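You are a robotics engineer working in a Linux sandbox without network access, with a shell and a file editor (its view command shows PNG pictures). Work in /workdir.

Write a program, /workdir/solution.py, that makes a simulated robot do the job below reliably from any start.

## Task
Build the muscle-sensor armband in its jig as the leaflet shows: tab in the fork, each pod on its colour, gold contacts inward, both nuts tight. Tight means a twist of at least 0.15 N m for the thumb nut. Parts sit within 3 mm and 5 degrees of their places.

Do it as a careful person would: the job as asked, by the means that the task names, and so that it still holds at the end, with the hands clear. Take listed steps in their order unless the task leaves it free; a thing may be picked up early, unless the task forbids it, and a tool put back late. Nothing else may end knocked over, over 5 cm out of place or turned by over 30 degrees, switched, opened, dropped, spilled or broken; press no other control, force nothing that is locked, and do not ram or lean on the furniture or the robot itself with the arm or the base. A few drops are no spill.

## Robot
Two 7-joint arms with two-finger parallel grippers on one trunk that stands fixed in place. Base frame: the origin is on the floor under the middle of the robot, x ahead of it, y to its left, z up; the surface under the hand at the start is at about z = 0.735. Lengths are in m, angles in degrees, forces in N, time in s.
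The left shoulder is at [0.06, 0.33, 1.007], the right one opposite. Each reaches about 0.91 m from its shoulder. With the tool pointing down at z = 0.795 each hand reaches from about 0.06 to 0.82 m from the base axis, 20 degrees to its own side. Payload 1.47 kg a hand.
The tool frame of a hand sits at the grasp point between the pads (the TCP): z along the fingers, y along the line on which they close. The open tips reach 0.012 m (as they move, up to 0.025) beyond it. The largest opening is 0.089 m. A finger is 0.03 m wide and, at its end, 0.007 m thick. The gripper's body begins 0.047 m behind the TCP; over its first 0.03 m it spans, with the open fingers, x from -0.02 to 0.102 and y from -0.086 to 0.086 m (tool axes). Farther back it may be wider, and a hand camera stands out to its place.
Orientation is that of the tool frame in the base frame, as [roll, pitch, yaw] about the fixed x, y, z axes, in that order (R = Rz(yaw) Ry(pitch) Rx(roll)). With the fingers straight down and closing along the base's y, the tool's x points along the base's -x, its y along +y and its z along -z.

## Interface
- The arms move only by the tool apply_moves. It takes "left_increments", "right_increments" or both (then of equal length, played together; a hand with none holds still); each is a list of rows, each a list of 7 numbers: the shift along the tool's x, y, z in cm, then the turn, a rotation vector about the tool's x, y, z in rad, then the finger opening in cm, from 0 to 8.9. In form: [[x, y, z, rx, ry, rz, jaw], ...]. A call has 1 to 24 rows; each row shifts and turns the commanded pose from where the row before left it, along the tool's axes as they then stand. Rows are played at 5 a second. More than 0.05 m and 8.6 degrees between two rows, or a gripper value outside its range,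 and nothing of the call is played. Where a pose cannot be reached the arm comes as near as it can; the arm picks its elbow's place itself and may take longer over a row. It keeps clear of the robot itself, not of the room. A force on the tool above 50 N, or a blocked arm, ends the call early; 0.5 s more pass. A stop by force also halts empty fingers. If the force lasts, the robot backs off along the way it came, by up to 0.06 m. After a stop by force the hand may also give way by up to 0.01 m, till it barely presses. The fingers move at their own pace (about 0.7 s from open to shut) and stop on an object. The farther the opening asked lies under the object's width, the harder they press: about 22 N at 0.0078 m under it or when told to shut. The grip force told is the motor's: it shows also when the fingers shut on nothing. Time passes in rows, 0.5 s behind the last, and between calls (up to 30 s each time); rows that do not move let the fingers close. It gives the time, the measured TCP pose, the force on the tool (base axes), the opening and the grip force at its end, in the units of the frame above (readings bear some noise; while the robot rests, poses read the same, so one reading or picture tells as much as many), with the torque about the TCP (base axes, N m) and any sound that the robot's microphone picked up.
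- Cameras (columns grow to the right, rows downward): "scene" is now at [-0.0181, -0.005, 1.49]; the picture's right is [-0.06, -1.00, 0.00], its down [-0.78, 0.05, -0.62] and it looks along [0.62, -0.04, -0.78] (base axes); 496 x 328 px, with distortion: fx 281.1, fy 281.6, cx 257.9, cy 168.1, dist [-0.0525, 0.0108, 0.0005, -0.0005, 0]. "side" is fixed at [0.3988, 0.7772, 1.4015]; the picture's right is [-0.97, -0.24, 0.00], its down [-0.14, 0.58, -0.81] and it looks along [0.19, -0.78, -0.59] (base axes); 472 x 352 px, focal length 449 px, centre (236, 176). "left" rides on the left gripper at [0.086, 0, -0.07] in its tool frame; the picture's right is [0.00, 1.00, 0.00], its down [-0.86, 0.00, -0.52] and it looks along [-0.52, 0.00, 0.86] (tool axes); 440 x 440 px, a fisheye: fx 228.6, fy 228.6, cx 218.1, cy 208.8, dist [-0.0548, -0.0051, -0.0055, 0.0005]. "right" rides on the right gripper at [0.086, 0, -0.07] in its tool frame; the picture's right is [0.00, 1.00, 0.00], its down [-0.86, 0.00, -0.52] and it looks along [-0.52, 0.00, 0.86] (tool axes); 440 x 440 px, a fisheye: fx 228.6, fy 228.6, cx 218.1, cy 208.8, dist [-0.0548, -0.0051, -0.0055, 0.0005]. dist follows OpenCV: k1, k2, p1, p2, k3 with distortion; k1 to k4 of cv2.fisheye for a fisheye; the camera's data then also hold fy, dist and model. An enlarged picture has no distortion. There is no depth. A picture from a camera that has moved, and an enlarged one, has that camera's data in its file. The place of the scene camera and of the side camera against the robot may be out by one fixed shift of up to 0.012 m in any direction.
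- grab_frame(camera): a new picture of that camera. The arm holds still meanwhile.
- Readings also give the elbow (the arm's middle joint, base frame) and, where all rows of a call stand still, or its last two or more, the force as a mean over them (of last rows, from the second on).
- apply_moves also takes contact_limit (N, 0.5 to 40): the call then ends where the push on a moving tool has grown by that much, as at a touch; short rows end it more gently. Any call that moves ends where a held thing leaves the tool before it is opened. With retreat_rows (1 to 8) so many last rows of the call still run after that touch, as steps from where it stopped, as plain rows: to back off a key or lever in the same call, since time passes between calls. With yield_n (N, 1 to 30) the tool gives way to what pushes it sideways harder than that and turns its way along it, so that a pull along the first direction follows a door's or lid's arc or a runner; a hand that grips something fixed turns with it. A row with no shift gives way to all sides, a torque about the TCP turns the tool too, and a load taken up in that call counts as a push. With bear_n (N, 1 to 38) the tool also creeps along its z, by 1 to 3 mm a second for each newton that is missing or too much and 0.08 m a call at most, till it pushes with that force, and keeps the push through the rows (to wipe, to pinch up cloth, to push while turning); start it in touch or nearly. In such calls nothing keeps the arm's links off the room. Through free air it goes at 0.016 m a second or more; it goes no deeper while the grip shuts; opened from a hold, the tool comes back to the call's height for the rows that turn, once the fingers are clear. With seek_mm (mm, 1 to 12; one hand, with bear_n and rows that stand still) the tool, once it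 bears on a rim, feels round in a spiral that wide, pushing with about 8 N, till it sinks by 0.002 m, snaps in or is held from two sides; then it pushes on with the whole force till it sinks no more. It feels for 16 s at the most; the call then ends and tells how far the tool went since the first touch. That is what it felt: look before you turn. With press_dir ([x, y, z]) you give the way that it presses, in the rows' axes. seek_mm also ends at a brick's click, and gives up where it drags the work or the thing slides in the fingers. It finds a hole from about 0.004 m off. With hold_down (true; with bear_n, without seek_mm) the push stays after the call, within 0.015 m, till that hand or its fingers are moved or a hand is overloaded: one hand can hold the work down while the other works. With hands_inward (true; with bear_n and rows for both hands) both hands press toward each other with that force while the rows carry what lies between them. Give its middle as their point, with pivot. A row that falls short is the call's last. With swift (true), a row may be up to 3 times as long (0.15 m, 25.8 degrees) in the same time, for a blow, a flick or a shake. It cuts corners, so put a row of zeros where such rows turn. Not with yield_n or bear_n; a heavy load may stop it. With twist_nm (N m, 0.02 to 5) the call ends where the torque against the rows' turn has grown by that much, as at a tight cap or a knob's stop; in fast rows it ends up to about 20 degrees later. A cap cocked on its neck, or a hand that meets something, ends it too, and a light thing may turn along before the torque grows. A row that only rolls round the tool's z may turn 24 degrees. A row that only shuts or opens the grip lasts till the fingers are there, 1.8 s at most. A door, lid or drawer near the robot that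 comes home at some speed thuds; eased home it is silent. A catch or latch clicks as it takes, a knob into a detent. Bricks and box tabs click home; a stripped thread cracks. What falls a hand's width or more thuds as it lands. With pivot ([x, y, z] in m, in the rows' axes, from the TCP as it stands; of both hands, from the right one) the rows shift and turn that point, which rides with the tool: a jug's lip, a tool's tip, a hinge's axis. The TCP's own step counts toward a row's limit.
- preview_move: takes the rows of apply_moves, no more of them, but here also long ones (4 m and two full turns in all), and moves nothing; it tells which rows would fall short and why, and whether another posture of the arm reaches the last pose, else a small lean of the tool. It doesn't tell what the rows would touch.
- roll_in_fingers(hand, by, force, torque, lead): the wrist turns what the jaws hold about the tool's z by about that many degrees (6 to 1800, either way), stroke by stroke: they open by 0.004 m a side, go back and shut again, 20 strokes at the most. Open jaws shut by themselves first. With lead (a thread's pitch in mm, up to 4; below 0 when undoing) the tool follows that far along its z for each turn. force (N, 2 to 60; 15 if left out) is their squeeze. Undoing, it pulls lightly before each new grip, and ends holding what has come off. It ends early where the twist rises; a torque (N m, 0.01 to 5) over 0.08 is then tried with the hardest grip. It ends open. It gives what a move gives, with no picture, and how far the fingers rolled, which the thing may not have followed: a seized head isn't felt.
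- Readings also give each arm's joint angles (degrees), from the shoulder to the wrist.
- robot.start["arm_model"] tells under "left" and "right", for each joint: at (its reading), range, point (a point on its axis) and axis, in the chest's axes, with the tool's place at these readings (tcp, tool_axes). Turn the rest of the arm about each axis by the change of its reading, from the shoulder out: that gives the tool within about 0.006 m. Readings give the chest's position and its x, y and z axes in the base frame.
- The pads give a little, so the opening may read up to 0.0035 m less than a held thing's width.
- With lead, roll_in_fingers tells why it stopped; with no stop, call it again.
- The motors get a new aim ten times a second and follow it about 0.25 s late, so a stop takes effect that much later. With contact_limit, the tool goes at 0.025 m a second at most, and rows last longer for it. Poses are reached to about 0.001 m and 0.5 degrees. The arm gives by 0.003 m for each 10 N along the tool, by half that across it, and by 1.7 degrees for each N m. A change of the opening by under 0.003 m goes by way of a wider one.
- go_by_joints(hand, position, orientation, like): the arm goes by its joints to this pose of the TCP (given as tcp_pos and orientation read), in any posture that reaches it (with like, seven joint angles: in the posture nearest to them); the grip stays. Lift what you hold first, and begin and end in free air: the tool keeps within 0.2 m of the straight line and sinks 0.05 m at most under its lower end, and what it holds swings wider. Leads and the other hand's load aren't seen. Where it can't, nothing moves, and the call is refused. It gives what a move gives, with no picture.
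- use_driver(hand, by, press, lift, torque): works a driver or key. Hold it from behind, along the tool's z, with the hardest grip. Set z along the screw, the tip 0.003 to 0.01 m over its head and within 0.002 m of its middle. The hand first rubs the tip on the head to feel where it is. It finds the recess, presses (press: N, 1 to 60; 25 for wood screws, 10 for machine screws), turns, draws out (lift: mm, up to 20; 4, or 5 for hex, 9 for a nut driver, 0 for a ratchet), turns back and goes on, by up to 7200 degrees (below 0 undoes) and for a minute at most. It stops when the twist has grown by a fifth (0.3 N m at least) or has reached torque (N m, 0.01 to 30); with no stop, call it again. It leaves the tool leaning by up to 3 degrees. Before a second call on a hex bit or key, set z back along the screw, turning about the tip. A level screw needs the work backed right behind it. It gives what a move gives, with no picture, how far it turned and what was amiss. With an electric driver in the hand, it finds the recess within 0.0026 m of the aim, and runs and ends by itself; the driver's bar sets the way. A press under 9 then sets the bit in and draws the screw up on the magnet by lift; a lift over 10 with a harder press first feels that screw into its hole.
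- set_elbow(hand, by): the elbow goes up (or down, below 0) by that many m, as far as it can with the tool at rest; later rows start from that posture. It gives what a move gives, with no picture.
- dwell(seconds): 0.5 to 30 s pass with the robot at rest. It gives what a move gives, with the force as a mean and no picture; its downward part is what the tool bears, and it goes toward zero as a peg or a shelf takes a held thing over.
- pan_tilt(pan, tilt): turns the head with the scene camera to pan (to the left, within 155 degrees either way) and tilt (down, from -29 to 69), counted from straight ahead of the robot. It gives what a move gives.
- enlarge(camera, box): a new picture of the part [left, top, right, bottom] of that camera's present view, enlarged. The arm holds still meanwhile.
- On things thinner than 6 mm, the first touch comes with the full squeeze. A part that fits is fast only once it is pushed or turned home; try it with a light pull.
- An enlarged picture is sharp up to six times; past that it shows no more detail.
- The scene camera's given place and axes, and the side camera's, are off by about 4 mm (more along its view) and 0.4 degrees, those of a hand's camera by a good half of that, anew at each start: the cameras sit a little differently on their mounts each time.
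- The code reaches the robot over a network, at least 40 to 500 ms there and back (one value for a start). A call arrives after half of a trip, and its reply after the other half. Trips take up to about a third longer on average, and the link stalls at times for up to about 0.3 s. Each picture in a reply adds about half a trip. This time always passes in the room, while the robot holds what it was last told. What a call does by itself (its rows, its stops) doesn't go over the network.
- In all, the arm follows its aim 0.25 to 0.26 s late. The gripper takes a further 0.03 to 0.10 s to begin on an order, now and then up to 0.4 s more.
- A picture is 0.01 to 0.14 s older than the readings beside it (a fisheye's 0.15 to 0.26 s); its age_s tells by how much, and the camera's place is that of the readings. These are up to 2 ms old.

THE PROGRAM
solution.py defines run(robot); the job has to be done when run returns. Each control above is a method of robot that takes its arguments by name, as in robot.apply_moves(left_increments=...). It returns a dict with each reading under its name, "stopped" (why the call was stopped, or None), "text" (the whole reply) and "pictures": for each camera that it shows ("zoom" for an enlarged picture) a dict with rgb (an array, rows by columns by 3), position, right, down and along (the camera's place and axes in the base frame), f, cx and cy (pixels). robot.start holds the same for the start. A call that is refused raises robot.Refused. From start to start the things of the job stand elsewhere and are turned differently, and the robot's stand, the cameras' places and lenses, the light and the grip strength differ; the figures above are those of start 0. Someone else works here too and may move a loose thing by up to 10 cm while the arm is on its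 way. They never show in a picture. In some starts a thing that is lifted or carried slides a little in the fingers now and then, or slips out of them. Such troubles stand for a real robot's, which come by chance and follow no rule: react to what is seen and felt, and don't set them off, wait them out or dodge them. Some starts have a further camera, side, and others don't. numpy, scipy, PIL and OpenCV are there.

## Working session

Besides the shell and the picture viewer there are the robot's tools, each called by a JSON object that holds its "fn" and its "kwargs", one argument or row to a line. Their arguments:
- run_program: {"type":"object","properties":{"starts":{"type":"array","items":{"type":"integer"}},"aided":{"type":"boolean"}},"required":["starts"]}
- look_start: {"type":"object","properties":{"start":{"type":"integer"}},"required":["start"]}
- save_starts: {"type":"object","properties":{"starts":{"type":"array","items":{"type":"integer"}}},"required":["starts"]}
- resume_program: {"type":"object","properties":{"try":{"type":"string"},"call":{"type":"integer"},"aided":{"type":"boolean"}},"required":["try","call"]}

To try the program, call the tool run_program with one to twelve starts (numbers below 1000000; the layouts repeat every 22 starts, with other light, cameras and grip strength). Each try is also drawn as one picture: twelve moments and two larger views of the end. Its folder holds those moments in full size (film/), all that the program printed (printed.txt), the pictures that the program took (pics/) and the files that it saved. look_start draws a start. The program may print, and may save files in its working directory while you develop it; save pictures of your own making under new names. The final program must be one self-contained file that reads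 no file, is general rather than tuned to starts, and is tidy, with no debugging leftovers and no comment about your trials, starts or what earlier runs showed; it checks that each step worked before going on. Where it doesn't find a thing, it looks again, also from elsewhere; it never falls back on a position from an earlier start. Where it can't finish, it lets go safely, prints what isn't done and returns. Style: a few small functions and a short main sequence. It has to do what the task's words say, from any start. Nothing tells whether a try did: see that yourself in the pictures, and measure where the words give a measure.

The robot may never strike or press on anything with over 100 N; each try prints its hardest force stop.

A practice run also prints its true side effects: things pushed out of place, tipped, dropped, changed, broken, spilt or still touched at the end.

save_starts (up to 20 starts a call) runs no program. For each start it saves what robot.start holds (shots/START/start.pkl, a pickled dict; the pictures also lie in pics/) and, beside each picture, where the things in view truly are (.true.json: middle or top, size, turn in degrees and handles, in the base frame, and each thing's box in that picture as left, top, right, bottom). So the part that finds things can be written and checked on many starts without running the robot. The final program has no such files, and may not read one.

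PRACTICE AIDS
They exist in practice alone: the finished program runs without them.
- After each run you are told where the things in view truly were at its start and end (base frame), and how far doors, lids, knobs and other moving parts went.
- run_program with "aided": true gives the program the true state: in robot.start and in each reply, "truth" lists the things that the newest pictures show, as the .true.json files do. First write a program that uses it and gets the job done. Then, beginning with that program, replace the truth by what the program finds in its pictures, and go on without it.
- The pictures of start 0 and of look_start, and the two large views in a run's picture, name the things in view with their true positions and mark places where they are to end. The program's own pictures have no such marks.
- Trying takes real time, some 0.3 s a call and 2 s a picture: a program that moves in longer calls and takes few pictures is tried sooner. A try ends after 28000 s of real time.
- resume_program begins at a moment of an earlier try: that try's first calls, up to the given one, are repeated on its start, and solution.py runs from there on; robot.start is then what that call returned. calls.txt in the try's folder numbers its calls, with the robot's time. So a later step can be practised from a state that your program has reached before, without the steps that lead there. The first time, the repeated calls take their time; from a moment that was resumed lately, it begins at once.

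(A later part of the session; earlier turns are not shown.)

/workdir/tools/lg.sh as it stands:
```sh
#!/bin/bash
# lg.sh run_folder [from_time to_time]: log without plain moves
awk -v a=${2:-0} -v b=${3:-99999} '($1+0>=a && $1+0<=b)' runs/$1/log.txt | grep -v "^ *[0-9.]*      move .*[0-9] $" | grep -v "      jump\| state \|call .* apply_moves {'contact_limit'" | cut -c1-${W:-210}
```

```bash
cd /workdir; W=250 tools/lg.sh 016_start1 | grep -v " plan \| move " | cut -c1-220
```

```text
  57.5 calibrate left (705.1 100.4 735.2|yaw -89.9 tilt 0.0) mount [-0.8 -3.  -0. ] [-0.13, 0.12, -0.04] [('o001', '0.68'), ('o002', '0.69'), ('o003', '0.44'), ('o004', '0.44'), ('o005', '0.70'), ('o006', '0.68')] leafle
  98.9 calibrate right (705.1 100.4 735.2|yaw -89.9 tilt 0.0) mount [-0.5  2.1 -8.3] [0.08, 0.07, 0.04] [('o007', '0.64'), ('o008', '0.66'), ('o009', '0.42'), ('o010', '0.58')] leaflet (863.4 54.0 735.1|yaw -86.1 tilt 0.
 104.5 survey o011 real 173 total 359
 104.5   found pod ring 0.85 (653.8 338.6 735.1|yaw 59.3 tilt 0.0)
 104.5   found green pod 0.78 (803.8 20.8 735.2|yaw 146.1 tilt 0.0)
 104.5   found yellow pod 0.80 (641.7 154.8 743.2|yaw 179.5 tilt 0.0)
 104.5   found orange pod 0.80 (420.0 -125.5 735.2|yaw -136.2 tilt 0.0)
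 104.5   found red pod 0.88 (717.6 -52.9 735.2|yaw 30.7 tilt 0.0)
 104.5   found black pod 0.62 (545.5 -103.8 735.2|yaw -122.1 tilt 0.0)
 104.5   found white pod 0.77 (572.1 142.5 735.2|yaw -77.1 tilt 0.0)
 104.5   found purple pod 0.91 (687.6 54.8 743.2|yaw 62.7 tilt 0.0)
 104.5   found blue pod 0.64 (527.1 8.8 735.2|yaw -101.7 tilt 0.0)
 104.5   found top ring 0.98 (724.1 -278.8 735.1|yaw 141.4 tilt 0.0)
 104.5   found first nut 0.90 (517.7 56.4 735.2|yaw -165.2 tilt 0.0)
 104.5   found second nut 0.85 (575.7 53.8 735.2|yaw 91.4 tilt 0.0)
 104.5 TRANSFER yellow pod aside (641.7 154.8 743.2|yaw 179.5 tilt 0.0)
 146.5   inspect yellow pod True o012 g0.76 m85 (641.6 155.5 742.6|yaw 177.9 tilt 0.4) d[-0.1  0.6 -0.6] r[-0.1  0.4 -1.6] truth-mid [-0.8  0.5  0.4] tilt 0 yaw -2.0 real 21
 168.4   measure yellow pod o013 g0.88 m105 (490.3 130.1 821.1|yaw -179.7 tilt 1.6) in tool d[ 0.5 -0.7  1.5] r[ 0.1  1.5 -0.6] truth-mid [-0.5 -0.1  0.9] tilt 1 yaw 0.0
 179.2   lower: sunk 9.7 left -1.7 d[ 0.2 -0.7 -1.7] r[-0.2  0.2 -0.2]
 189.0   inspect yellow pod True o014 g0.82 m91 (489.8 128.9 735.0|yaw 179.5 tilt 0.1) d[-0.2 -1.1 -0.1] r[-0.1  0.  -0.5] truth-mid [-0.8  1.  -0. ] tilt 0 yaw -1.0 real 20
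 189.0 RESULT yellow pod not seated (489.8 128.9 735.0|yaw 179.5 tilt 0.1)
 199.3 survey o015 real 33 total 532
 199.3 TRANSFER purple pod aside (687.6 54.8 743.2|yaw 62.7 tilt 0.0)
 228.3   inspect purple pod True o016 g0.79 m118 (687.7 55.1 742.8|yaw 64.1 tilt 0.2) d[ 0.1  0.3 -0.4] r[0.  0.2 1.5] truth-mid [ 0.2 -1.1  0.2] tilt 0 yaw -116.0 real 18
 250.6   measure purple pod o017 g0.62 m89 (474.0 -53.0 819.9|yaw 45.5 tilt 2.3) in tool d[-0.9 -1.   2.2] r[ 0.2  2.4 -0.3] truth-mid [ 0.7 -1.8  1.2] tilt 0 yaw -134.0
 262.4   lower: sunk 9.5 left -1.5 d[-0.1  0.6 -1.5] r[-0.2 -0.1  0.2]
 273.3   inspect purple pod True o018 g0.67 m107 (473.9 -54.1 735.4|yaw 45.4 tilt 0.4) d[-0.1 -0.1  0.2] r[0.2 0.3 0.4] truth-mid [-0.1 -0.8 -0.4] tilt 0 yaw -135.0 real 15
 273.3 RESULT purple pod not seated (473.9 -54.1 735.4|yaw 45.4 tilt 0.4)
 283.0 survey o019 real 21 total 668
 283.0 TRANSFER pod ring seat (653.8 338.6 735.1|yaw 59.3 tilt 0.0)
 305.1   inspect pod ring True o020 g0.74 m715 (653.4 339.0 734.9|yaw 59.3 tilt 0.1) d[-0.4  0.4 -0.3] r[-0.1  0.1  0.1] truth-mid [ 6.5 -4.1  0.4] tilt 0 yaw 59.0 real 17
 328.0   measure pod ring o021 g0.62 m485 (706.3 99.8 820.9|yaw -90.0 tilt 0.6) in tool d[ 1.2 -0.7  1.2] r[-0.1 -0.3  0.1] truth-mid [-9.6  0.2 -0.6] tilt 0 yaw -90.0
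 341.5   lower: sunk 13.4 left 0.6 d[ 1.1 -0.1  0.6] r[ 0.2  0.1 -0.2]
 341.5   pushed: left 0.6
 351.4   inspect pod ring True o022 g0.62 m577 (705.5 100.5 742.6|yaw -90.3 tilt 0.2) d[ 0.4  0.1 -0.6] r[ 0.1  0.2 -0.4] truth-mid [-8.6 -0.4  0.7] tilt 0 yaw -90.0 real 22
 351.4 RESULT pod ring done (705.5 100.5 742.6|yaw -90.3 tilt 0.2)
 364.6 survey o023 real 27 total 805
 364.6 TRANSFER green pod seat (803.8 20.8 735.2|yaw 146.1 tilt 0.0)
 386.7   inspect green pod True o024 g0.79 m65 (803.6 20.8 735.1|yaw 145.2 tilt 0.5) d[-0.2  0.  -0. ] r[-0.2  0.4 -0.9] truth-mid [ 0.2  0.1 -0.1] tilt 0 yaw -35.0 real 15
 406.8   measure green pod o025 g0.63 m60 (499.4 209.3 825.3|yaw 135.0 tilt 0.6) in tool d[-0.2 -0.4  1.8] r[-0.3  0.4 -0.1] truth-mid [-0.4  0.4  0.7] tilt 0 yaw -45.0
 417.8   lower: sunk 8.8 left -0.8 d[ 0.6 -1.  -0.8] r[-0.2  0.  -0. ]
 427.9   inspect green pod True o026 g0.71 m51 (498.2 209.6 735.2|yaw 135.1 tilt 0.4) d[ 0.2 -0.4  0.1] r[0.1 0.4 0.1] truth-mid [-0.4  0.5 -0.2] tilt 0 yaw -45.0 real 13
 427.9 RESULT green pod not seated (498.2 209.6 735.2|yaw 135.1 tilt 0.4)
 434.6 survey o027 real 20 total 915
 434.6 TRANSFER green pod seat (498.2 209.6 735.2|yaw 135.1 tilt 0.4)
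 462.1   inspect green pod True o028 g0.81 m87 (497.5 209.6 734.8|yaw 134.9 tilt 0.2) d[-0.7  0.  -0.4] r[-0.3 -0.4 -0.2] truth-mid [0.5 0.3 0.2] tilt 0 yaw -45.0 real 15
 486.1   measure green pod o029 g0.80 m82 (738.1 143.3 820.6|yaw -36.2 tilt 1.4) in tool d[ 0.5 -0.8  1.4] r[-0.5  1.8 -0. ] truth-mid [-0.7 -1.9  1.4] tilt 0 yaw 144.0
 497.4   lower: sunk 13.2 left -0.2 d[-0.1  0.6 -0.2] r[-0.3 -0.   0.2]
 497.4   pushed: left -0.2
 507.4   inspect green pod True o030 g0.75 m77 (736.8 143.5 743.6|yaw -36.2 tilt 0.4) d[-0.1  0.3  0.3] r[-0.4  0.1  0. ] truth-mid [-0.9 -0.7  0.4] tilt 0 yaw 144.0 real 18
 507.4 RESULT green pod done (736.8 143.5 743.6|yaw -36.2 tilt 0.4)
 517.9 survey o031 real 25 total 1053
 517.9 TRANSFER yellow pod seat (489.8 128.9 735.0|yaw 179.5 tilt 0.1)
 549.8   inspect yellow pod True o032 g0.84 m93 (489.5 129.1 734.8|yaw 179.2 tilt 0.2) d[-0.4  0.1 -0.2] r[ 0.1  0.2 -0.3] truth-mid [-0.6  0.9  0.2] tilt 0 yaw -1.0 real 17
 576.1   measure yellow pod o033 g0.84 m85 (755.1 117.2 822.2|yaw -72.2 tilt 2.8) in tool d[0.1 0.7 0.4] r[-0.5  1.3 -0.1] truth-mid [-0.8  0.1  0.8] tilt 3 yaw 108.0
 588.2   lower: sunk 13.3 left -0.3 d[ 0.5 -1.1 -0.3] r[ 0.1 -0.   0. ]
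 588.2   pushed: left -0.3
 598.1   inspect yellow pod True o034 g0.73 m67 (755.2 116.0 742.9|yaw -73.2 tilt 0.7) d[-0.8 -0.6 -0.2] r[ 0.3  0.4 -1. ] truth-mid [-1.5  0.2  1.1] tilt 0 yaw 107.0 real 15
 598.1 RESULT yellow pod done (755.2 116.0 742.9|yaw -73.2 tilt 0.7)
 610.3 survey o035 real 23 total 1201
 610.3 TRANSFER orange pod seat (420.0 -125.5 735.2|yaw -136.2 tilt 0.0)
 646.9   inspect orange pod True o036 g0.83 m91 (419.8 -125.0 735.1|yaw -137.2 tilt 0.2) d[-0.2  0.4 -0.1] r[-0.2  0.1 -1. ] truth-mid [-0.9 -0.  -0.1] tilt 0 yaw 43.0 real 14
 669.5   measure orange pod o037 g0.83 m84 (756.3 84.3 820.7|yaw -108.3 tilt 4.3) in tool d[0.5 0.1 2.5] r[ 0.4  1.2 -0. ] truth-mid [-1.3  0.6  0.3] tilt 4 yaw 72.0
 680.8   lower: sunk 12.2 left 0.8 d[-0.   0.5  0.8] r[-0.  0. -0.]
 680.8   pushed: left 0.8
 690.8   inspect orange pod True o038 g0.79 m79 (755.4 85.7 744.3|yaw -108.0 tilt 0.7) d[-0.5  1.8  1.2] r[0.5 0.1 0.3] truth-mid [-1.5 -1.4 -0.3] tilt 0 yaw 72.0 real 16
 690.8 RESULT orange pod done (755.4 85.7 744.3|yaw -108.0 tilt 0.7)
 702.6 survey o039 real 23 total 1355
 702.6 TRANSFER red pod seat (717.6 -52.9 735.2|yaw 30.7 tilt 0.0)
 733.1   inspect red pod True o040 g0.78 m80 (716.9 -52.8 736.3|yaw 31.5 tilt 0.8) d[-0.6  0.1  1.2] r[ 0.3 -0.8  0.8] truth-mid [ 0.4 -1.1 -1.3] tilt 0 yaw -149.0 real 16
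 759.9   measure red pod o041 g0.88 m88 (488.9 129.6 821.9|yaw 44.7 tilt 0.3) in tool d[-0.7 -0.2  0.4] r[0.1 0.2 0.1] truth-mid [1.  0.5 0.1] tilt 1 yaw -135.0
 770.8   lower: sunk 7.7 left 0.3 d[0.7 0.7 0.3] r[ 0.1 -0.1  0. ]
 780.8   inspect red pod True o042 g0.83 m93 (490.6 131.1 735.6|yaw 45.0 tilt 0.3) d[0.6 1.1 0.5] r[ 0.1 -0.3  0. ] truth-mid [ 0.6 -0.  -0.6] tilt 0 yaw -135.0 real 16
 780.8 RESULT red pod not seated (490.6 131.1 735.6|yaw 45.0 tilt 0.3)
 789.8 survey o043 real 19 total 1496
 789.8 TRANSFER red pod seat (490.6 131.1 735.6|yaw 45.0 tilt 0.3)
 822.5   inspect red pod True o044 g0.79 m86 (491.3 131.3 734.5|yaw 45.4 tilt 0.1) d[ 0.7  0.3 -1.1] r[-0.   0.2  0.4] truth-mid [-0.3 -0.3  0.5] tilt 0 yaw -135.0 real 17
 850.6   measure red pod o045 g0.84 m99 (736.3 59.2 822.7|yaw -143.7 tilt 3.8) in tool d[ 2.  -0.1  0.1] r[-0.2  1.3 -0.5] truth-mid [-0.5  0.6  1.3] tilt 3 yaw 36.0
 861.9   lower: sunk 12.3 left 0.7 d[0.3 0.6 0.7] r[-0.  -0.1  0.1]
 861.9   pushed: left 0.7
 871.3   inspect red pod True o046 g0.81 m77 (736.4 58.2 744.0|yaw -145.3 tilt 0.3) d[-0.1  0.8  0.9] r[-0.2  0.1 -1.1] truth-mid [-1.5 -0.3 -0. ] tilt 0 yaw 35.0 real 15
 871.3 RESULT red pod done (736.4 58.2 744.0|yaw -145.3 tilt 0.3)
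 883.9 survey o047 real 19 total 1631
 883.9 TRANSFER black pod seat (545.5 -103.8 735.2|yaw -122.1 tilt 0.0)
 910.5   inspect black pod True o048 g0.81 m91 (544.9 -103.5 734.7|yaw -123.3 tilt 0.4) d[-0.5  0.3 -0.4] r[-0.4  0.2 -1.2] truth-mid [-1.   0.3  0.3] tilt 0 yaw 57.0 real 18
 933.0   measure black pod o049 g0.78 m83 (675.3 58.2 821.5|yaw 144.6 tilt 2.4) in tool d[ 0.5 -0.8  1.3] r[-0.4  2.6 -0.4] truth-mid [ 0.5 -0.   1.5] tilt 0 yaw -36.0
 944.6   lower: sunk 13.8 left -0.8 d[-0.4  0.3 -0.8] r[-0.1 -0.2  0.1]
 944.6   pushed: left -0.8
 954.5   inspect black pod True o050 g0.81 m87 (674.2 57.7 743.4|yaw 143.4 tilt 0.1) d[-0.  -0.   0.1] r[-0.2 -0.2 -0.4] truth-mid [-0.2  0.3  0.6] tilt 0 yaw -37.0 real 18
 954.5 RESULT black pod done (674.2 57.7 743.4|yaw 143.4 tilt 0.1)
 966.1 survey o051 real 26 total 1763
 966.1 TRANSFER white pod seat (572.1 142.5 735.2|yaw -77.1 tilt 0.0)
 990.9   inspect white pod True o052 g0.78 m86 (571.6 143.2 735.2|yaw -77.8 tilt 0.2) d[-0.4  0.7  0.1] r[ 0.1  0.1 -0.7] truth-mid [-0.7 -1.1 -0.2] tilt 0 yaw 102.0 real 16
1015.7   measure white pod o053 g0.53 m50 (655.5 85.9 821.8|yaw 108.4 tilt 2.0) in tool d[-0.8 -1.2  0.7] r[ 0.5  2.3 -0.6] truth-mid [-0.1 -0.7  1.3] tilt 1 yaw -72.0
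1023.4   lower: sunk -7.5 left 20.5 d[ 0.4 -0.8 20.5] r[ 0.1 -0.1 -0.1]
1026.9   measure white pod o054 g0.56 m61 (654.9 84.1 822.8|yaw 107.6 tilt 0.6) in tool d[ 0.2 -0.1 -0.2] r[ 0.  -0.2  0. ] truth-mid [0.  0.1 1.2] tilt 3 yaw -73.0
1038.5   lower: sunk 13.4 left -0.4 d[-0.5 -0.1 -0.4] r[-0.2  0.  -0.1]
1038.5   pushed: left -0.4
1048.3   inspect white pod True o055 g0.74 m67 (654.6 83.8 744.2|yaw 106.9 tilt 0.3) d[-0.4 -0.5  0.8] r[-0.1  0.1 -0.8] truth-mid [ 0.3  0.2 -0.2] tilt 0 yaw -73.0 real 21
1048.3 RESULT white pod done (654.6 83.8 744.2|yaw 106.9 tilt 0.3)
1060.1 survey o056 real 17 total 1919
1060.1 TRANSFER purple pod seat (473.9 -54.1 735.4|yaw 45.4 tilt 0.4)
1083.0   inspect purple pod True o057 g0.80 m87 (473.7 -53.7 735.2|yaw 45.1 tilt 0.2) d[-0.2  0.4 -0.2] r[-0.4 -0.3 -0.3] truth-mid [ 0.3 -1.4 -0.2] tilt 0 yaw -135.0 real 12
1102.5   measure purple pod o058 g0.87 m104 (655.1 117.1 821.7|yaw 71.2 tilt 1.6) in tool d[-0.2 -0.3  0.8] r[0.3 1.3 0.3] truth-mid [ 0.9 -0.4  1.3] tilt 1 yaw -109.0
1113.9   lower: sunk 13.0 left -0.0 d[-0.1 -0.  -0. ] r[-0.1 -0.2 -0. ]
1113.9   pushed: left -0.0
1123.8   inspect purple pod True o059 g0.79 m88 (654.8 116.5 743.7|yaw 72.2 tilt 0.5) d[-0.4 -0.6  0.2] r[-0.6 -0.3  0.5] truth-mid [ 0.2 -0.7  0.3] tilt 0 yaw -108.0 real 18
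1123.8 RESULT purple pod done (654.8 116.5 743.7|yaw 72.2 tilt 0.5)
1133.1 survey o060 real 20 total 2032
1133.1 TRANSFER blue pod seat (527.1 8.8 735.2|yaw -101.7 tilt 0.0)
1154.8   inspect blue pod True o061 g0.79 m83 (527.6 8.5 735.3|yaw -104.8 tilt 0.2) d[ 0.5 -0.2  0.1] r[ 0.2  0.  -3.1] truth-mid [-1.6  0.6 -0.3] tilt 0 yaw 75.0 real 13
1177.2   measure blue pod o062 g0.82 m92 (674.0 143.4 820.0|yaw 35.3 tilt 2.1) in tool d[-0.7  0.2  2.4] r[-0.4  2.1  0.3] truth-mid [ 0.9 -1.   1. ] tilt 0 yaw -145.0
1188.5   lower: sunk 12.9 left 0.1 d[-0.3 -0.7  0.1] r[ 0.1 -0.  -0.1]
1188.5   pushed: left 0.1
1198.3   inspect blue pod True o063 g0.79 m84 (674.2 143.0 743.7|yaw 36.3 tilt 0.3) d[-0.4 -0.5  0.2] r[-0.2 -0.5  0.5] truth-mid [-0.  -1.   0.3] tilt 0 yaw -144.0 real 14
1198.3 RESULT blue pod done (674.2 143.0 743.7|yaw 36.3 tilt 0.3)
1208.0 survey o064 real 13 total 2122
1208.0 TRANSFER top ring seat (724.1 -278.8 735.1|yaw 141.4 tilt 0.0)
1226.9   inspect top ring True o065 g0.85 m455 (722.3 -277.7 735.9|yaw 141.4 tilt 0.5) d[-1.8  1.2  0.7] r[-0.4  0.4 -0. ] truth-mid [ 0.6 -1.4 -0.9] tilt 0 yaw 141.0 real 12
1248.6   measure top ring o066 g0.85 m331 (706.8 101.2 855.6|yaw -90.7 tilt 2.4) in tool d[ 1.  -0.3  0.5] r[-2.5  0.1 -0.5] truth-mid [ 0.4 -0.3 -1.6] tilt 3 yaw -91.0
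1257.3   lower: sunk 3.6 left 19.4 d[ 0.2  0.9 19.4] r[ 0.  -0.1  0. ]
1261.6   lower: sunk 4.1 left 18.9 d[-0.2  0.6 18.9] r[ 0.1 -0.2 -0.1]
1266.0   lower: sunk 4.1 left 18.9 d[-0.4  1.2 18.9] r[-0.1 -0.3 -0.1]
1270.2   lower: sunk 4.4 left 18.6 d[ 0.2  0.8 18.6] r[-0.  -0.5 -0.2]
1276.3   lower: sunk 16.7 left 6.3 d[-0.9  0.1  6.3] r[-0.3 -0.1 -0.2]
1279.1   pushed: left 2.4
1290.2   inspect top ring True o067 g0.29 m-85 g0.39 m9 g0.88 m513 (703.5 100.5 800.8|yaw -91.3 tilt 10.0) d[-2.2  0.2 11.7] r[-9.3 -4.2 -0.7] truth-mid [ 0.9 -0.3 -0.7] tilt 10 yaw -91.0 real 29
1290.2 RESULT top ring not seated (703.5 100.5 800.8|yaw -91.3 tilt 10.0)
1308.2 survey o068 real 35 total 2285
1308.2 TRANSFER top ring seat (703.5 100.5 800.8|yaw -91.3 tilt 10.0)
1323.9   inspect top ring True o069 g0.82 m457 (704.9 100.7 799.7|yaw -91.1 tilt 9.9) d[ 1.5  0.2 -1.1] r[-0.1  0.5  0.1] truth-mid [-0.6 -0.5  0.4] tilt 10 yaw -91.0 real 18
1342.3   measure top ring o070 g0.77 m337 (706.9 101.1 821.6|yaw -88.8 tilt 2.5) in tool d[ 0.7 -1.1  1.1] r[ 1.8 -1.5 -1.3] truth-mid [-1.   0.1  0.4] tilt 3 yaw -89.0
1353.7   lower: sunk 22.8 left 0.2 d[-0.2 -0.9  0.2] r[ 0.2 -0.   0.1]
1353.7   pushed: left 0.2
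1364.5   inspect top ring True o071 g0.76 m388 (705.4 99.9 788.9|yaw 90.0 tilt 0.4) d[-0.2 -0.5 -0.2] r[  -0.8   -0.2 -179.8] truth-mid [-1.5  0.1  0.1] tilt 0 yaw -90.0 real 17
1364.5 RESULT top ring not seated (705.4 99.9 788.9|yaw 90.0 tilt 0.4)
1372.2 survey o072 real 19 total 2411
1372.2 TRANSFER top ring seat (705.4 99.9 788.9|yaw 90.0 tilt 0.4)
1389.0   inspect top ring True o073 g0.76 m391 (705.2 100.4 789.1|yaw 89.9 tilt 0.2) d[-0.2  0.6  0.2] r[ 0.1 -0.4 -0.1] truth-mid [-1.2 -0.4 -0.1] tilt 0 yaw -90.0 real 19
1389.0 RESULT top ring done (705.2 100.4 789.1|yaw 89.9 tilt 0.2)
1397.5 survey o074 real 20 total 2458
1397.5 TRANSFER first nut seat (517.7 56.4 735.2|yaw -165.2 tilt 0.0)
1420.2   inspect first nut True o075 g0.84 m63 (517.6 56.8 735.2|yaw 166.1 tilt 0.4) d[-0.2  0.4  0. ] r[ -0.4  -0.1 -28.7] truth-mid [-0.6 -0.8 -0.2] tilt 0 yaw -177.0 real 13
1440.8   measure first nut o076 g0.79 m62 (706.2 153.9 823.6|yaw 179.7 tilt 1.1) in tool d[-0.2 -0.2 -1.1] r[ 0.3 -0.9  0.1] truth-mid [-1.3 -0.9 -0.5] tilt 1 yaw -162.0
1449.9   lower: sunk 8.1 left 4.9 d[0.9 1.  4.9] r[-0.2 -0.1  0.1]
1451.8   pushed: left 4.7
1513.1    call 613 roll_in_fingers {'hand': 'left', 'by': 1800, 'force': 15, 'torque': 0.25, 'lead': 0.8} stopped: None | fingers rolled: 1120.0 / strokes: 7
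1580.8    call 614 roll_in_fingers {'hand': 'left', 'by': 1800, 'force': 15, 'torque': 0.25, 'lead': 0.8} stopped: None | fingers rolled: 1080.0 / strokes: 7
1599.8    call 615 roll_in_fingers {'hand': 'left', 'by': 1800, 'force': 15, 'torque': 0.25, 'lead': 0.8} stopped: the twist at the wrist rose to the torque asked for | fingers rolled: 2.0 / strokes: 2 / stopped: the twi
1608.5   inspect first nut True o077 g0.90 m71 (705.3 153.6 799.2|yaw -62.0 tilt 0.3) d[-0.7  0.2  0.1] r[  0.4   0.  118.2] truth-mid [-1.3 -0.6 -0.2] tilt 0 yaw 161.0 real 18
1608.5 RESULT first nut done (705.3 153.6 799.2|yaw -62.0 tilt 0.3)
1618.5 survey o078 real 19 total 3070
1618.5 TRANSFER second nut seat (575.7 53.8 735.2|yaw 91.4 tilt 0.0)
1644.5   inspect second nut True o079 g0.83 m61 (574.8 54.2 734.9|yaw -30.4 tilt 0.3) d[-0.8  0.4 -0.2] r[  -0.3   -0.1 -121.8] truth-mid [-0.8 -0.2  0.1] tilt 0 yaw 59.0 real 18
1668.0   measure second nut o080 g0.51 m23 (706.3 48.0 823.2|yaw -30.3 tilt 1.1) in tool d[ 0.6 -0.5 -0.5] r[-0.1 -1.  -0. ] truth-mid [-0.4  0.1 -0.2] tilt 0 yaw 60.0
1676.5   lower: sunk 7.8 left 5.2 d[-0.2 -0.1  5.2] r[0.  0.2 0. ]
1678.3   pushed: left 5.2
1737.9    call 649 roll_in_fingers {'hand': 'left', 'by': 1800, 'force': 15, 'torque': 0.25, 'lead': 0.8} stopped: None | fingers rolled: 1090.0 / strokes: 7
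1807.8    call 650 roll_in_fingers {'hand': 'left', 'by': 1800, 'force': 15, 'torque': 0.25, 'lead': 0.8} stopped: None | fingers rolled: 1080.0 / strokes: 7
1832.2    call 651 roll_in_fingers {'hand': 'left', 'by': 1800, 'force': 15, 'torque': 0.25, 'lead': 0.8} stopped: the twist at the wrist rose to the torque asked for | fingers rolled: 55.0 / strokes: 2 / stopped: the tw
1840.7   inspect second nut True o081 g0.78 m60 (705.9 48.1 798.8|yaw -88.4 tilt 0.6) d[ 0.4  0.8 -0.2] r[  0.4  -0.1 -58.2] truth-mid [-0.9 -0.   0.2] tilt 0 yaw 24.0 real 15
1840.7 RESULT second nut done (705.9 48.1 798.8|yaw -88.4 tilt 0.6)
1840.7 CLEAR None
1853.8 END real 3742
```

```bash
cd /workdir; nproc; for r in runs/013_* runs/011_* runs/006_* runs/016_*; do echo $r $(stat -c '%y' $(ls -tr $r/*.jpg $r/*.pkl $r/pics/* 2>/dev/null | head -1) | cut -c12-19) $(stat -c '%y' $r/log.txt $r/printed.txt 2>/dev/null| cut -c12-19) $(grep -h "END real" $r/log.txt 2>/dev/null); done; grep survey runs/013_start4/log.txt | cut -c1-60; top -bn1 | head -12
```

```text
2
runs/013_start1 00:00:00 21:13:29 21:13:29 1245.5 END real 2724
runs/013_start2 00:00:00 21:21:07 21:21:07 1804.2 END real 3181
runs/013_start3 00:00:00 21:24:44 21:24:44 1942.1 END real 3401
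runs/013_start4 00:00:00 21:16:39 21:16:33 1461.8 END real 2914
runs/011_start1 00:00:00 20:12:57 20:10:34
runs/011_start2 00:00:00 20:13:05 20:10:35
runs/011_start3 00:00:00 20:13:02 20:10:34
runs/011_start4 00:00:00 20:12:53 20:10:34
runs/006_start0 00:00:00 18:04:44
runs/006_start1 00:00:00 18:05:09
runs/006_start10 00:00:00 18:05:32
runs/006_start2 00:00:00 18:05:40
runs/006_start3 00:00:00 18:05:08
runs/006_start4 00:00:00 18:05:04
runs/006_start5 00:00:00 18:05:33
runs/006_start6 00:00:00 18:05:08
runs/006_start7 00:00:00 18:04:43
runs/006_start8 00:00:00 18:04:45
runs/006_start9 00:00:00 18:04:41
runs/016_start1 00:00:00 00:24:40 00:24:29 1853.8 END real 3742
runs/016_start3 00:00:00 01:41:18 01:41:18 4234.6 END real 8342
 102.9 survey o011 real 333 total 502
 186.4 survey o015 real 17 total 608
 247.6 survey o019 real 42 total 725
 316.7 survey o023 real 18 total 820
 375.9 survey o027 real 17 total 913
 443.3 survey o031 real 13 total 1005
 509.9 survey o035 real 13 total 1096
 571.5 survey o039 real 12 total 1178
 632.3 survey o043 real 16 total 1269
 703.8 survey o048 real 15 total 1396
 774.2 survey o052 real 16 total 1513
 837.6 survey o056 real 16 total 1620
 899.9 survey o060 real 15 total 1706
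 936.5 survey o062 real 12 total 1761
1001.8 survey o066 real 20 total 1886
1053.5 survey o070 real 12 total 1968
1258.9 survey o074 real 17 total 2456
top - 01:45:17 up  8:08,  0 users,  load average: 0.34, 0.23, 0.27
Tasks: 73 total, 1 running, 72 sleep, 0 d-sleep, 0 stopped, 0 zombie
%Cpu(s):  2.3 us,  2.3 sy,  0.0 ni, 93.2 id,  2.3 wa,  0.0 hi,  0.0 si,  0.0 st 
MiB Mem :   3987.3 total,   3628.9 free,    323.5 used,    258.7 buff/cache     
MiB Swap:      0.0 total,      0.0 free,      0.0 used.   3663.8 avail Mem 

  PID USER      PR  NI    VIRT    RES    SHR S  %CPU  %MEM     TIME+ COMMAND
    1 root      10 -10   68236  13804   9936 S   0.0   0.3   1:58.92 process_a+
    2 root      20   0       0      0      0 S   0.0   0.0   0:00.00 kthreadd
    3 root      20   0       0      0      0 S   0.0   0.0   0:00.00 pool_work+
    4 root       0 -20       0      0      0 I   0.0   0.0   0:00.00 kworker/R+
    5 root       0 -20       0      0      0 I   0.0   0.0   0:00.00 kworker/R+
```

```bash
cd /workdir; awk '($1+0>=1690 && $1+0<=1760)' runs/016_start3/log.txt | cut -c1-260 | tail -42
```

```text
1692.2    call 667 apply_moves {'contact_limit': 4} stopped: stopped in row 18 (left hand): the force on the tool changed by as much as was asked; the commanded pose now lies on the row's line, as far along as the tool got | left joints allow a turn about the 
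1692.2      move 667 left 2 {'step': 0.004, 'contact_limit': 4} (709.6 87.6 814.2|yaw 71.7 tilt 1.3) d[ 1.  -0.7  8. ] r[ 0.1 -0.   0.1] F [-1.1, 0.3, -0.1] gap 16.7 22.6 ey 0.24 q3 2 q7 92 STOP
1692.2   lower: sunk -8.0 left 21.0 d[ 1.  -0.7 21. ] r[ 0.1 -0.   0.1]
1694.0      move 668 left 2 {'step': 0.015} (710.3 89.7 872.5|yaw 71.7 tilt 1.3) d[1.7 1.4 0.2] r[ 0.1 -0.   0.1] F [1.2, -0.3, -0.5] gap 16.7 24.1 ey 0.24 q3 1 q7 92 
1696.0   measure orange pod o078 g0.88 m84 (708.6 88.1 822.3|yaw -108.3 tilt 0.6) in tool d[ 0.  -0.6  0.3] r[0.1 0.3 0.1] truth-mid [1.3 2.2 0.7] tilt 1 yaw 72.0
1699.2      move 671 left 1 {} (710.3 89.3 872.1|yaw 71.6 tilt 1.6) d[ 1.1  0.5 -0.6] r[-0.1 -0.1 -0.1] F [0.5, 0.5, -0.1] gap 16.7 24.1 ey 0.24 q3 2 q7 92 
1703.7    call 672 apply_moves {'contact_limit': 4} stopped: stopped in row 18 (left hand): the force on the tool changed by as much as was asked; the commanded pose now lies on the row's line, as far along as the tool got | left joints allow a turn about the 
1703.7      move 672 left 2 {'step': 0.004, 'contact_limit': 4} (711.8 88.3 814.3|yaw 71.7 tilt 1.7) d[ 2.6 -0.5  7.7] r[-0.2 -0.1 -0. ] F [0.5, 0.8, 0.0] gap 16.7 23.4 ey 0.24 q3 1 q7 91 STOP
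1703.7   lower: sunk -7.7 left 20.7 d[ 2.6 -0.5 20.7] r[-0.2 -0.1 -0. ]
1705.6      move 673 left 2 {'step': 0.015} (711.7 88.8 875.0|yaw 71.7 tilt 1.7) d[ 2.5 -0.   2.3] r[-0.2 -0.1 -0. ] F [-0.1, -0.3, 0.4] gap 16.7 23.7 ey 0.24 q3 1 q7 92 
1707.5   measure orange pod o079 g0.88 m86 (710.3 87.4 825.1|yaw -108.3 tilt 0.2) in tool d[ 0.8 -0.3 -0.5] r[ 0.3 -0.   0.1] truth-mid [1.6 1.7 0.9] tilt 2 yaw 72.0
1710.7      move 676 left 1 {} (710.9 88.6 873.9|yaw 71.6 tilt 1.7) d[2.1 0.4 1.4] r[-0.1  0.1 -0.2] F [-0.6, -0.4, 0.0] gap 16.7 23.2 ey 0.24 q3 1 q7 92 
1715.3    call 677 apply_moves {'contact_limit': 4} stopped: stopped in row 18 (left hand): the force on the tool changed by as much as was asked; the commanded pose now lies on the row's line, as far along as the tool got | left joints allow a turn about the 
1715.3      move 677 left 2 {'step': 0.004, 'contact_limit': 4} (710.4 88.1 814.5|yaw 71.7 tilt 1.7) d[ 1.6 -0.1  8.2] r[-0.1  0.1 -0.1] F [0.9, 0.3, 0.1] gap 16.7 23.3 ey 0.24 q3 1 q7 91 STOP
1715.3   lower: sunk -8.2 left 21.2 d[ 1.6 -0.1 21.2] r[-0.1  0.1 -0.1]
1715.3 TROUBLE the orange pod does not go down into its place
1715.3 CLEAR the orange pod does not go down into its place
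1717.0      move 678 left 1 {'step': 0.015} (710.4 89.7 871.6|yaw 71.7 tilt 1.7) d[ 1.6  1.5 -0.9] r[-0.1  0.1 -0.1] F [-0.3, 0.9, -0.9] gap 16.7 23.6 ey 0.24 q3 1 q7 91 
1719.6      jump 679 left (491.3 127.3 872.5|yaw 71.8 tilt 1.5) d[-0.  -0.4 -0.2] r[-0.2 -0.  -0.2] elbow [0.1469, 0.2918, 1.291] True
1728.7    call 681 apply_moves {'contact_limit': 3} stopped: stopped in row 13 (left hand): the force on the tool changed by as much as was asked; the commanded pose now lies on the row's line, as far along as the tool got | left joints allow a turn about the 
1728.7      move 681 left 1 {'step': 0.002, 'contact_limit': 3} (492.1 125.8 805.1|yaw 71.7 tilt 1.5) d[ 0.8 -1.5 44.6] r[-0.1 -0.1 -0.1] F [1.4, 0.0, 4.5] gap 7.8 1.5 ey 0.28 q3 2 q7 95 STOP
1730.8      move 682 left 2 {'step': 0.015} (490.5 128.1 873.1|yaw 71.6 tilt 1.6) d[-2.1 -0.5 -2. ] r[-0.2 -0.  -0.2] F [-0.4, -0.5, 0.1] gap 7.8 0.9 ey 0.29 q3 2 q7 95 
1734.4      jump 683 left (270.0 450.0 1020.0|yaw 0.0 tilt 0.0) d[-0.1 -0.2 -0.2] r[-0.2  0.2 -0.1] elbow [-0.0974, 0.2385, 1.2419] True
1734.4 state 683
1734.4 survey o080 real 29 total 3259
1734.4   found orange pod 0.39 (377.8 628.4 744.0|yaw 122.6 tilt 90.0)
1734.4 SEEK orange pod 0.3931067106576935 (377.8 628.4 744.0|yaw 122.6 tilt 90.0) [array([0.5, 0.1, 0.8])]
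1755.6      jump 690 left (351.0 642.1 895.9|yaw 180.0 tilt 0.0) d[ 0.4  0.3 -0. ] r[-0.2  0.  -0.1] elbow [0.0875, 0.3589, 1.3009] True
1757.1      move 691 left 1 {'step': 0.02} (352.2 601.8 894.6|yaw 179.8 tilt 0.1) d[ 1.  -0.3 -1.3] r[-0.1  0.  -0.2] F [-0.3, -0.1, -0.2] gap 7.8 1.8 ey 0.33 q3 4 q7 136 
```

```bash
cd /workdir; cat tools/lib.py; python3 tools/mont.py 2>&1 | tail -3; cat tools/mont.py
```

```text
import pickle,sys,json,glob,os,time,numpy as np,cv2
sys.path.insert(0,'/workdir/tools')
from mont import mont
np.set_printoptions(suppress=True,precision=3,linewidth=190)
class Cam:
    def __init__(s): s.mount=np.eye(4); s.cast=(-0.25,-0.13)
def draw(v,items,scale=2,box=None):
    im=cv2.resize((255*(np.clip(v.rgb,0,255)/255.)**0.8).astype('u1'),None,fx=scale,fy=scale,interpolation=cv2.INTER_CUBIC)
    for it in items:
        uv=v.outline(it[0],it[1],it[2] if len(it)>2 else ())[0][1]
        for u in np.round((uv+0.5)*scale-0.5).astype(int): im[u[1]:u[1]+1+(scale>1.4),u[0]:u[0]+1+(scale>1.4)]=(255,0,255)
    return im
def truth(s):
    T=json.load(open(f'/workdir/shots/{s}/pics/000_scene.true.json'))['things']
    return T
    mont(sys.argv[4:],sys.argv[1],int(sys.argv[2]),float(sys.argv[3]))
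                      ~~~~~~~~^^^
IndexError: list index out of range
import sys
from PIL import Image, ImageDraw
def mont(files, out, cols=3, scale=1.0, label=True):
    ims=[Image.open(f).convert('RGB') if isinstance(f,str) else Image.fromarray(f) for f in files]
    ims=[i.resize((int(i.width*scale),int(i.height*scale)),Image.LANCZOS) for i in ims]
    w=max(i.width for i in ims); h=max(i.height for i in ims)
    rows=(len(ims)+cols-1)//cols
    M=Image.new('RGB',(w*cols,h*rows))
    for k,i in enumerate(ims):
        M.paste(i,((k%cols)*w,(k//cols)*h))
        if label:
            t=files[k] if isinstance(files[k],str) else str(k)
            ImageDraw.Draw(M).text(((k%cols)*w+2,(k//cols)*h+2),t[-34:],fill=(255,255,0))
    M.save(out)
if __name__=='__main__':
    mont(sys.argv[4:],sys.argv[1],int(sys.argv[2]),float(sys.argv[3]))
```

```bash
cd /workdir; python3 tools/mont.py v/m.png 3 1.0 runs/016_start3/o00[1-6]_cal.jpg; python3 -c "
from PIL import Image; print(Image.open('v/m.png').size)"
```

```text
(1320, 880)
```

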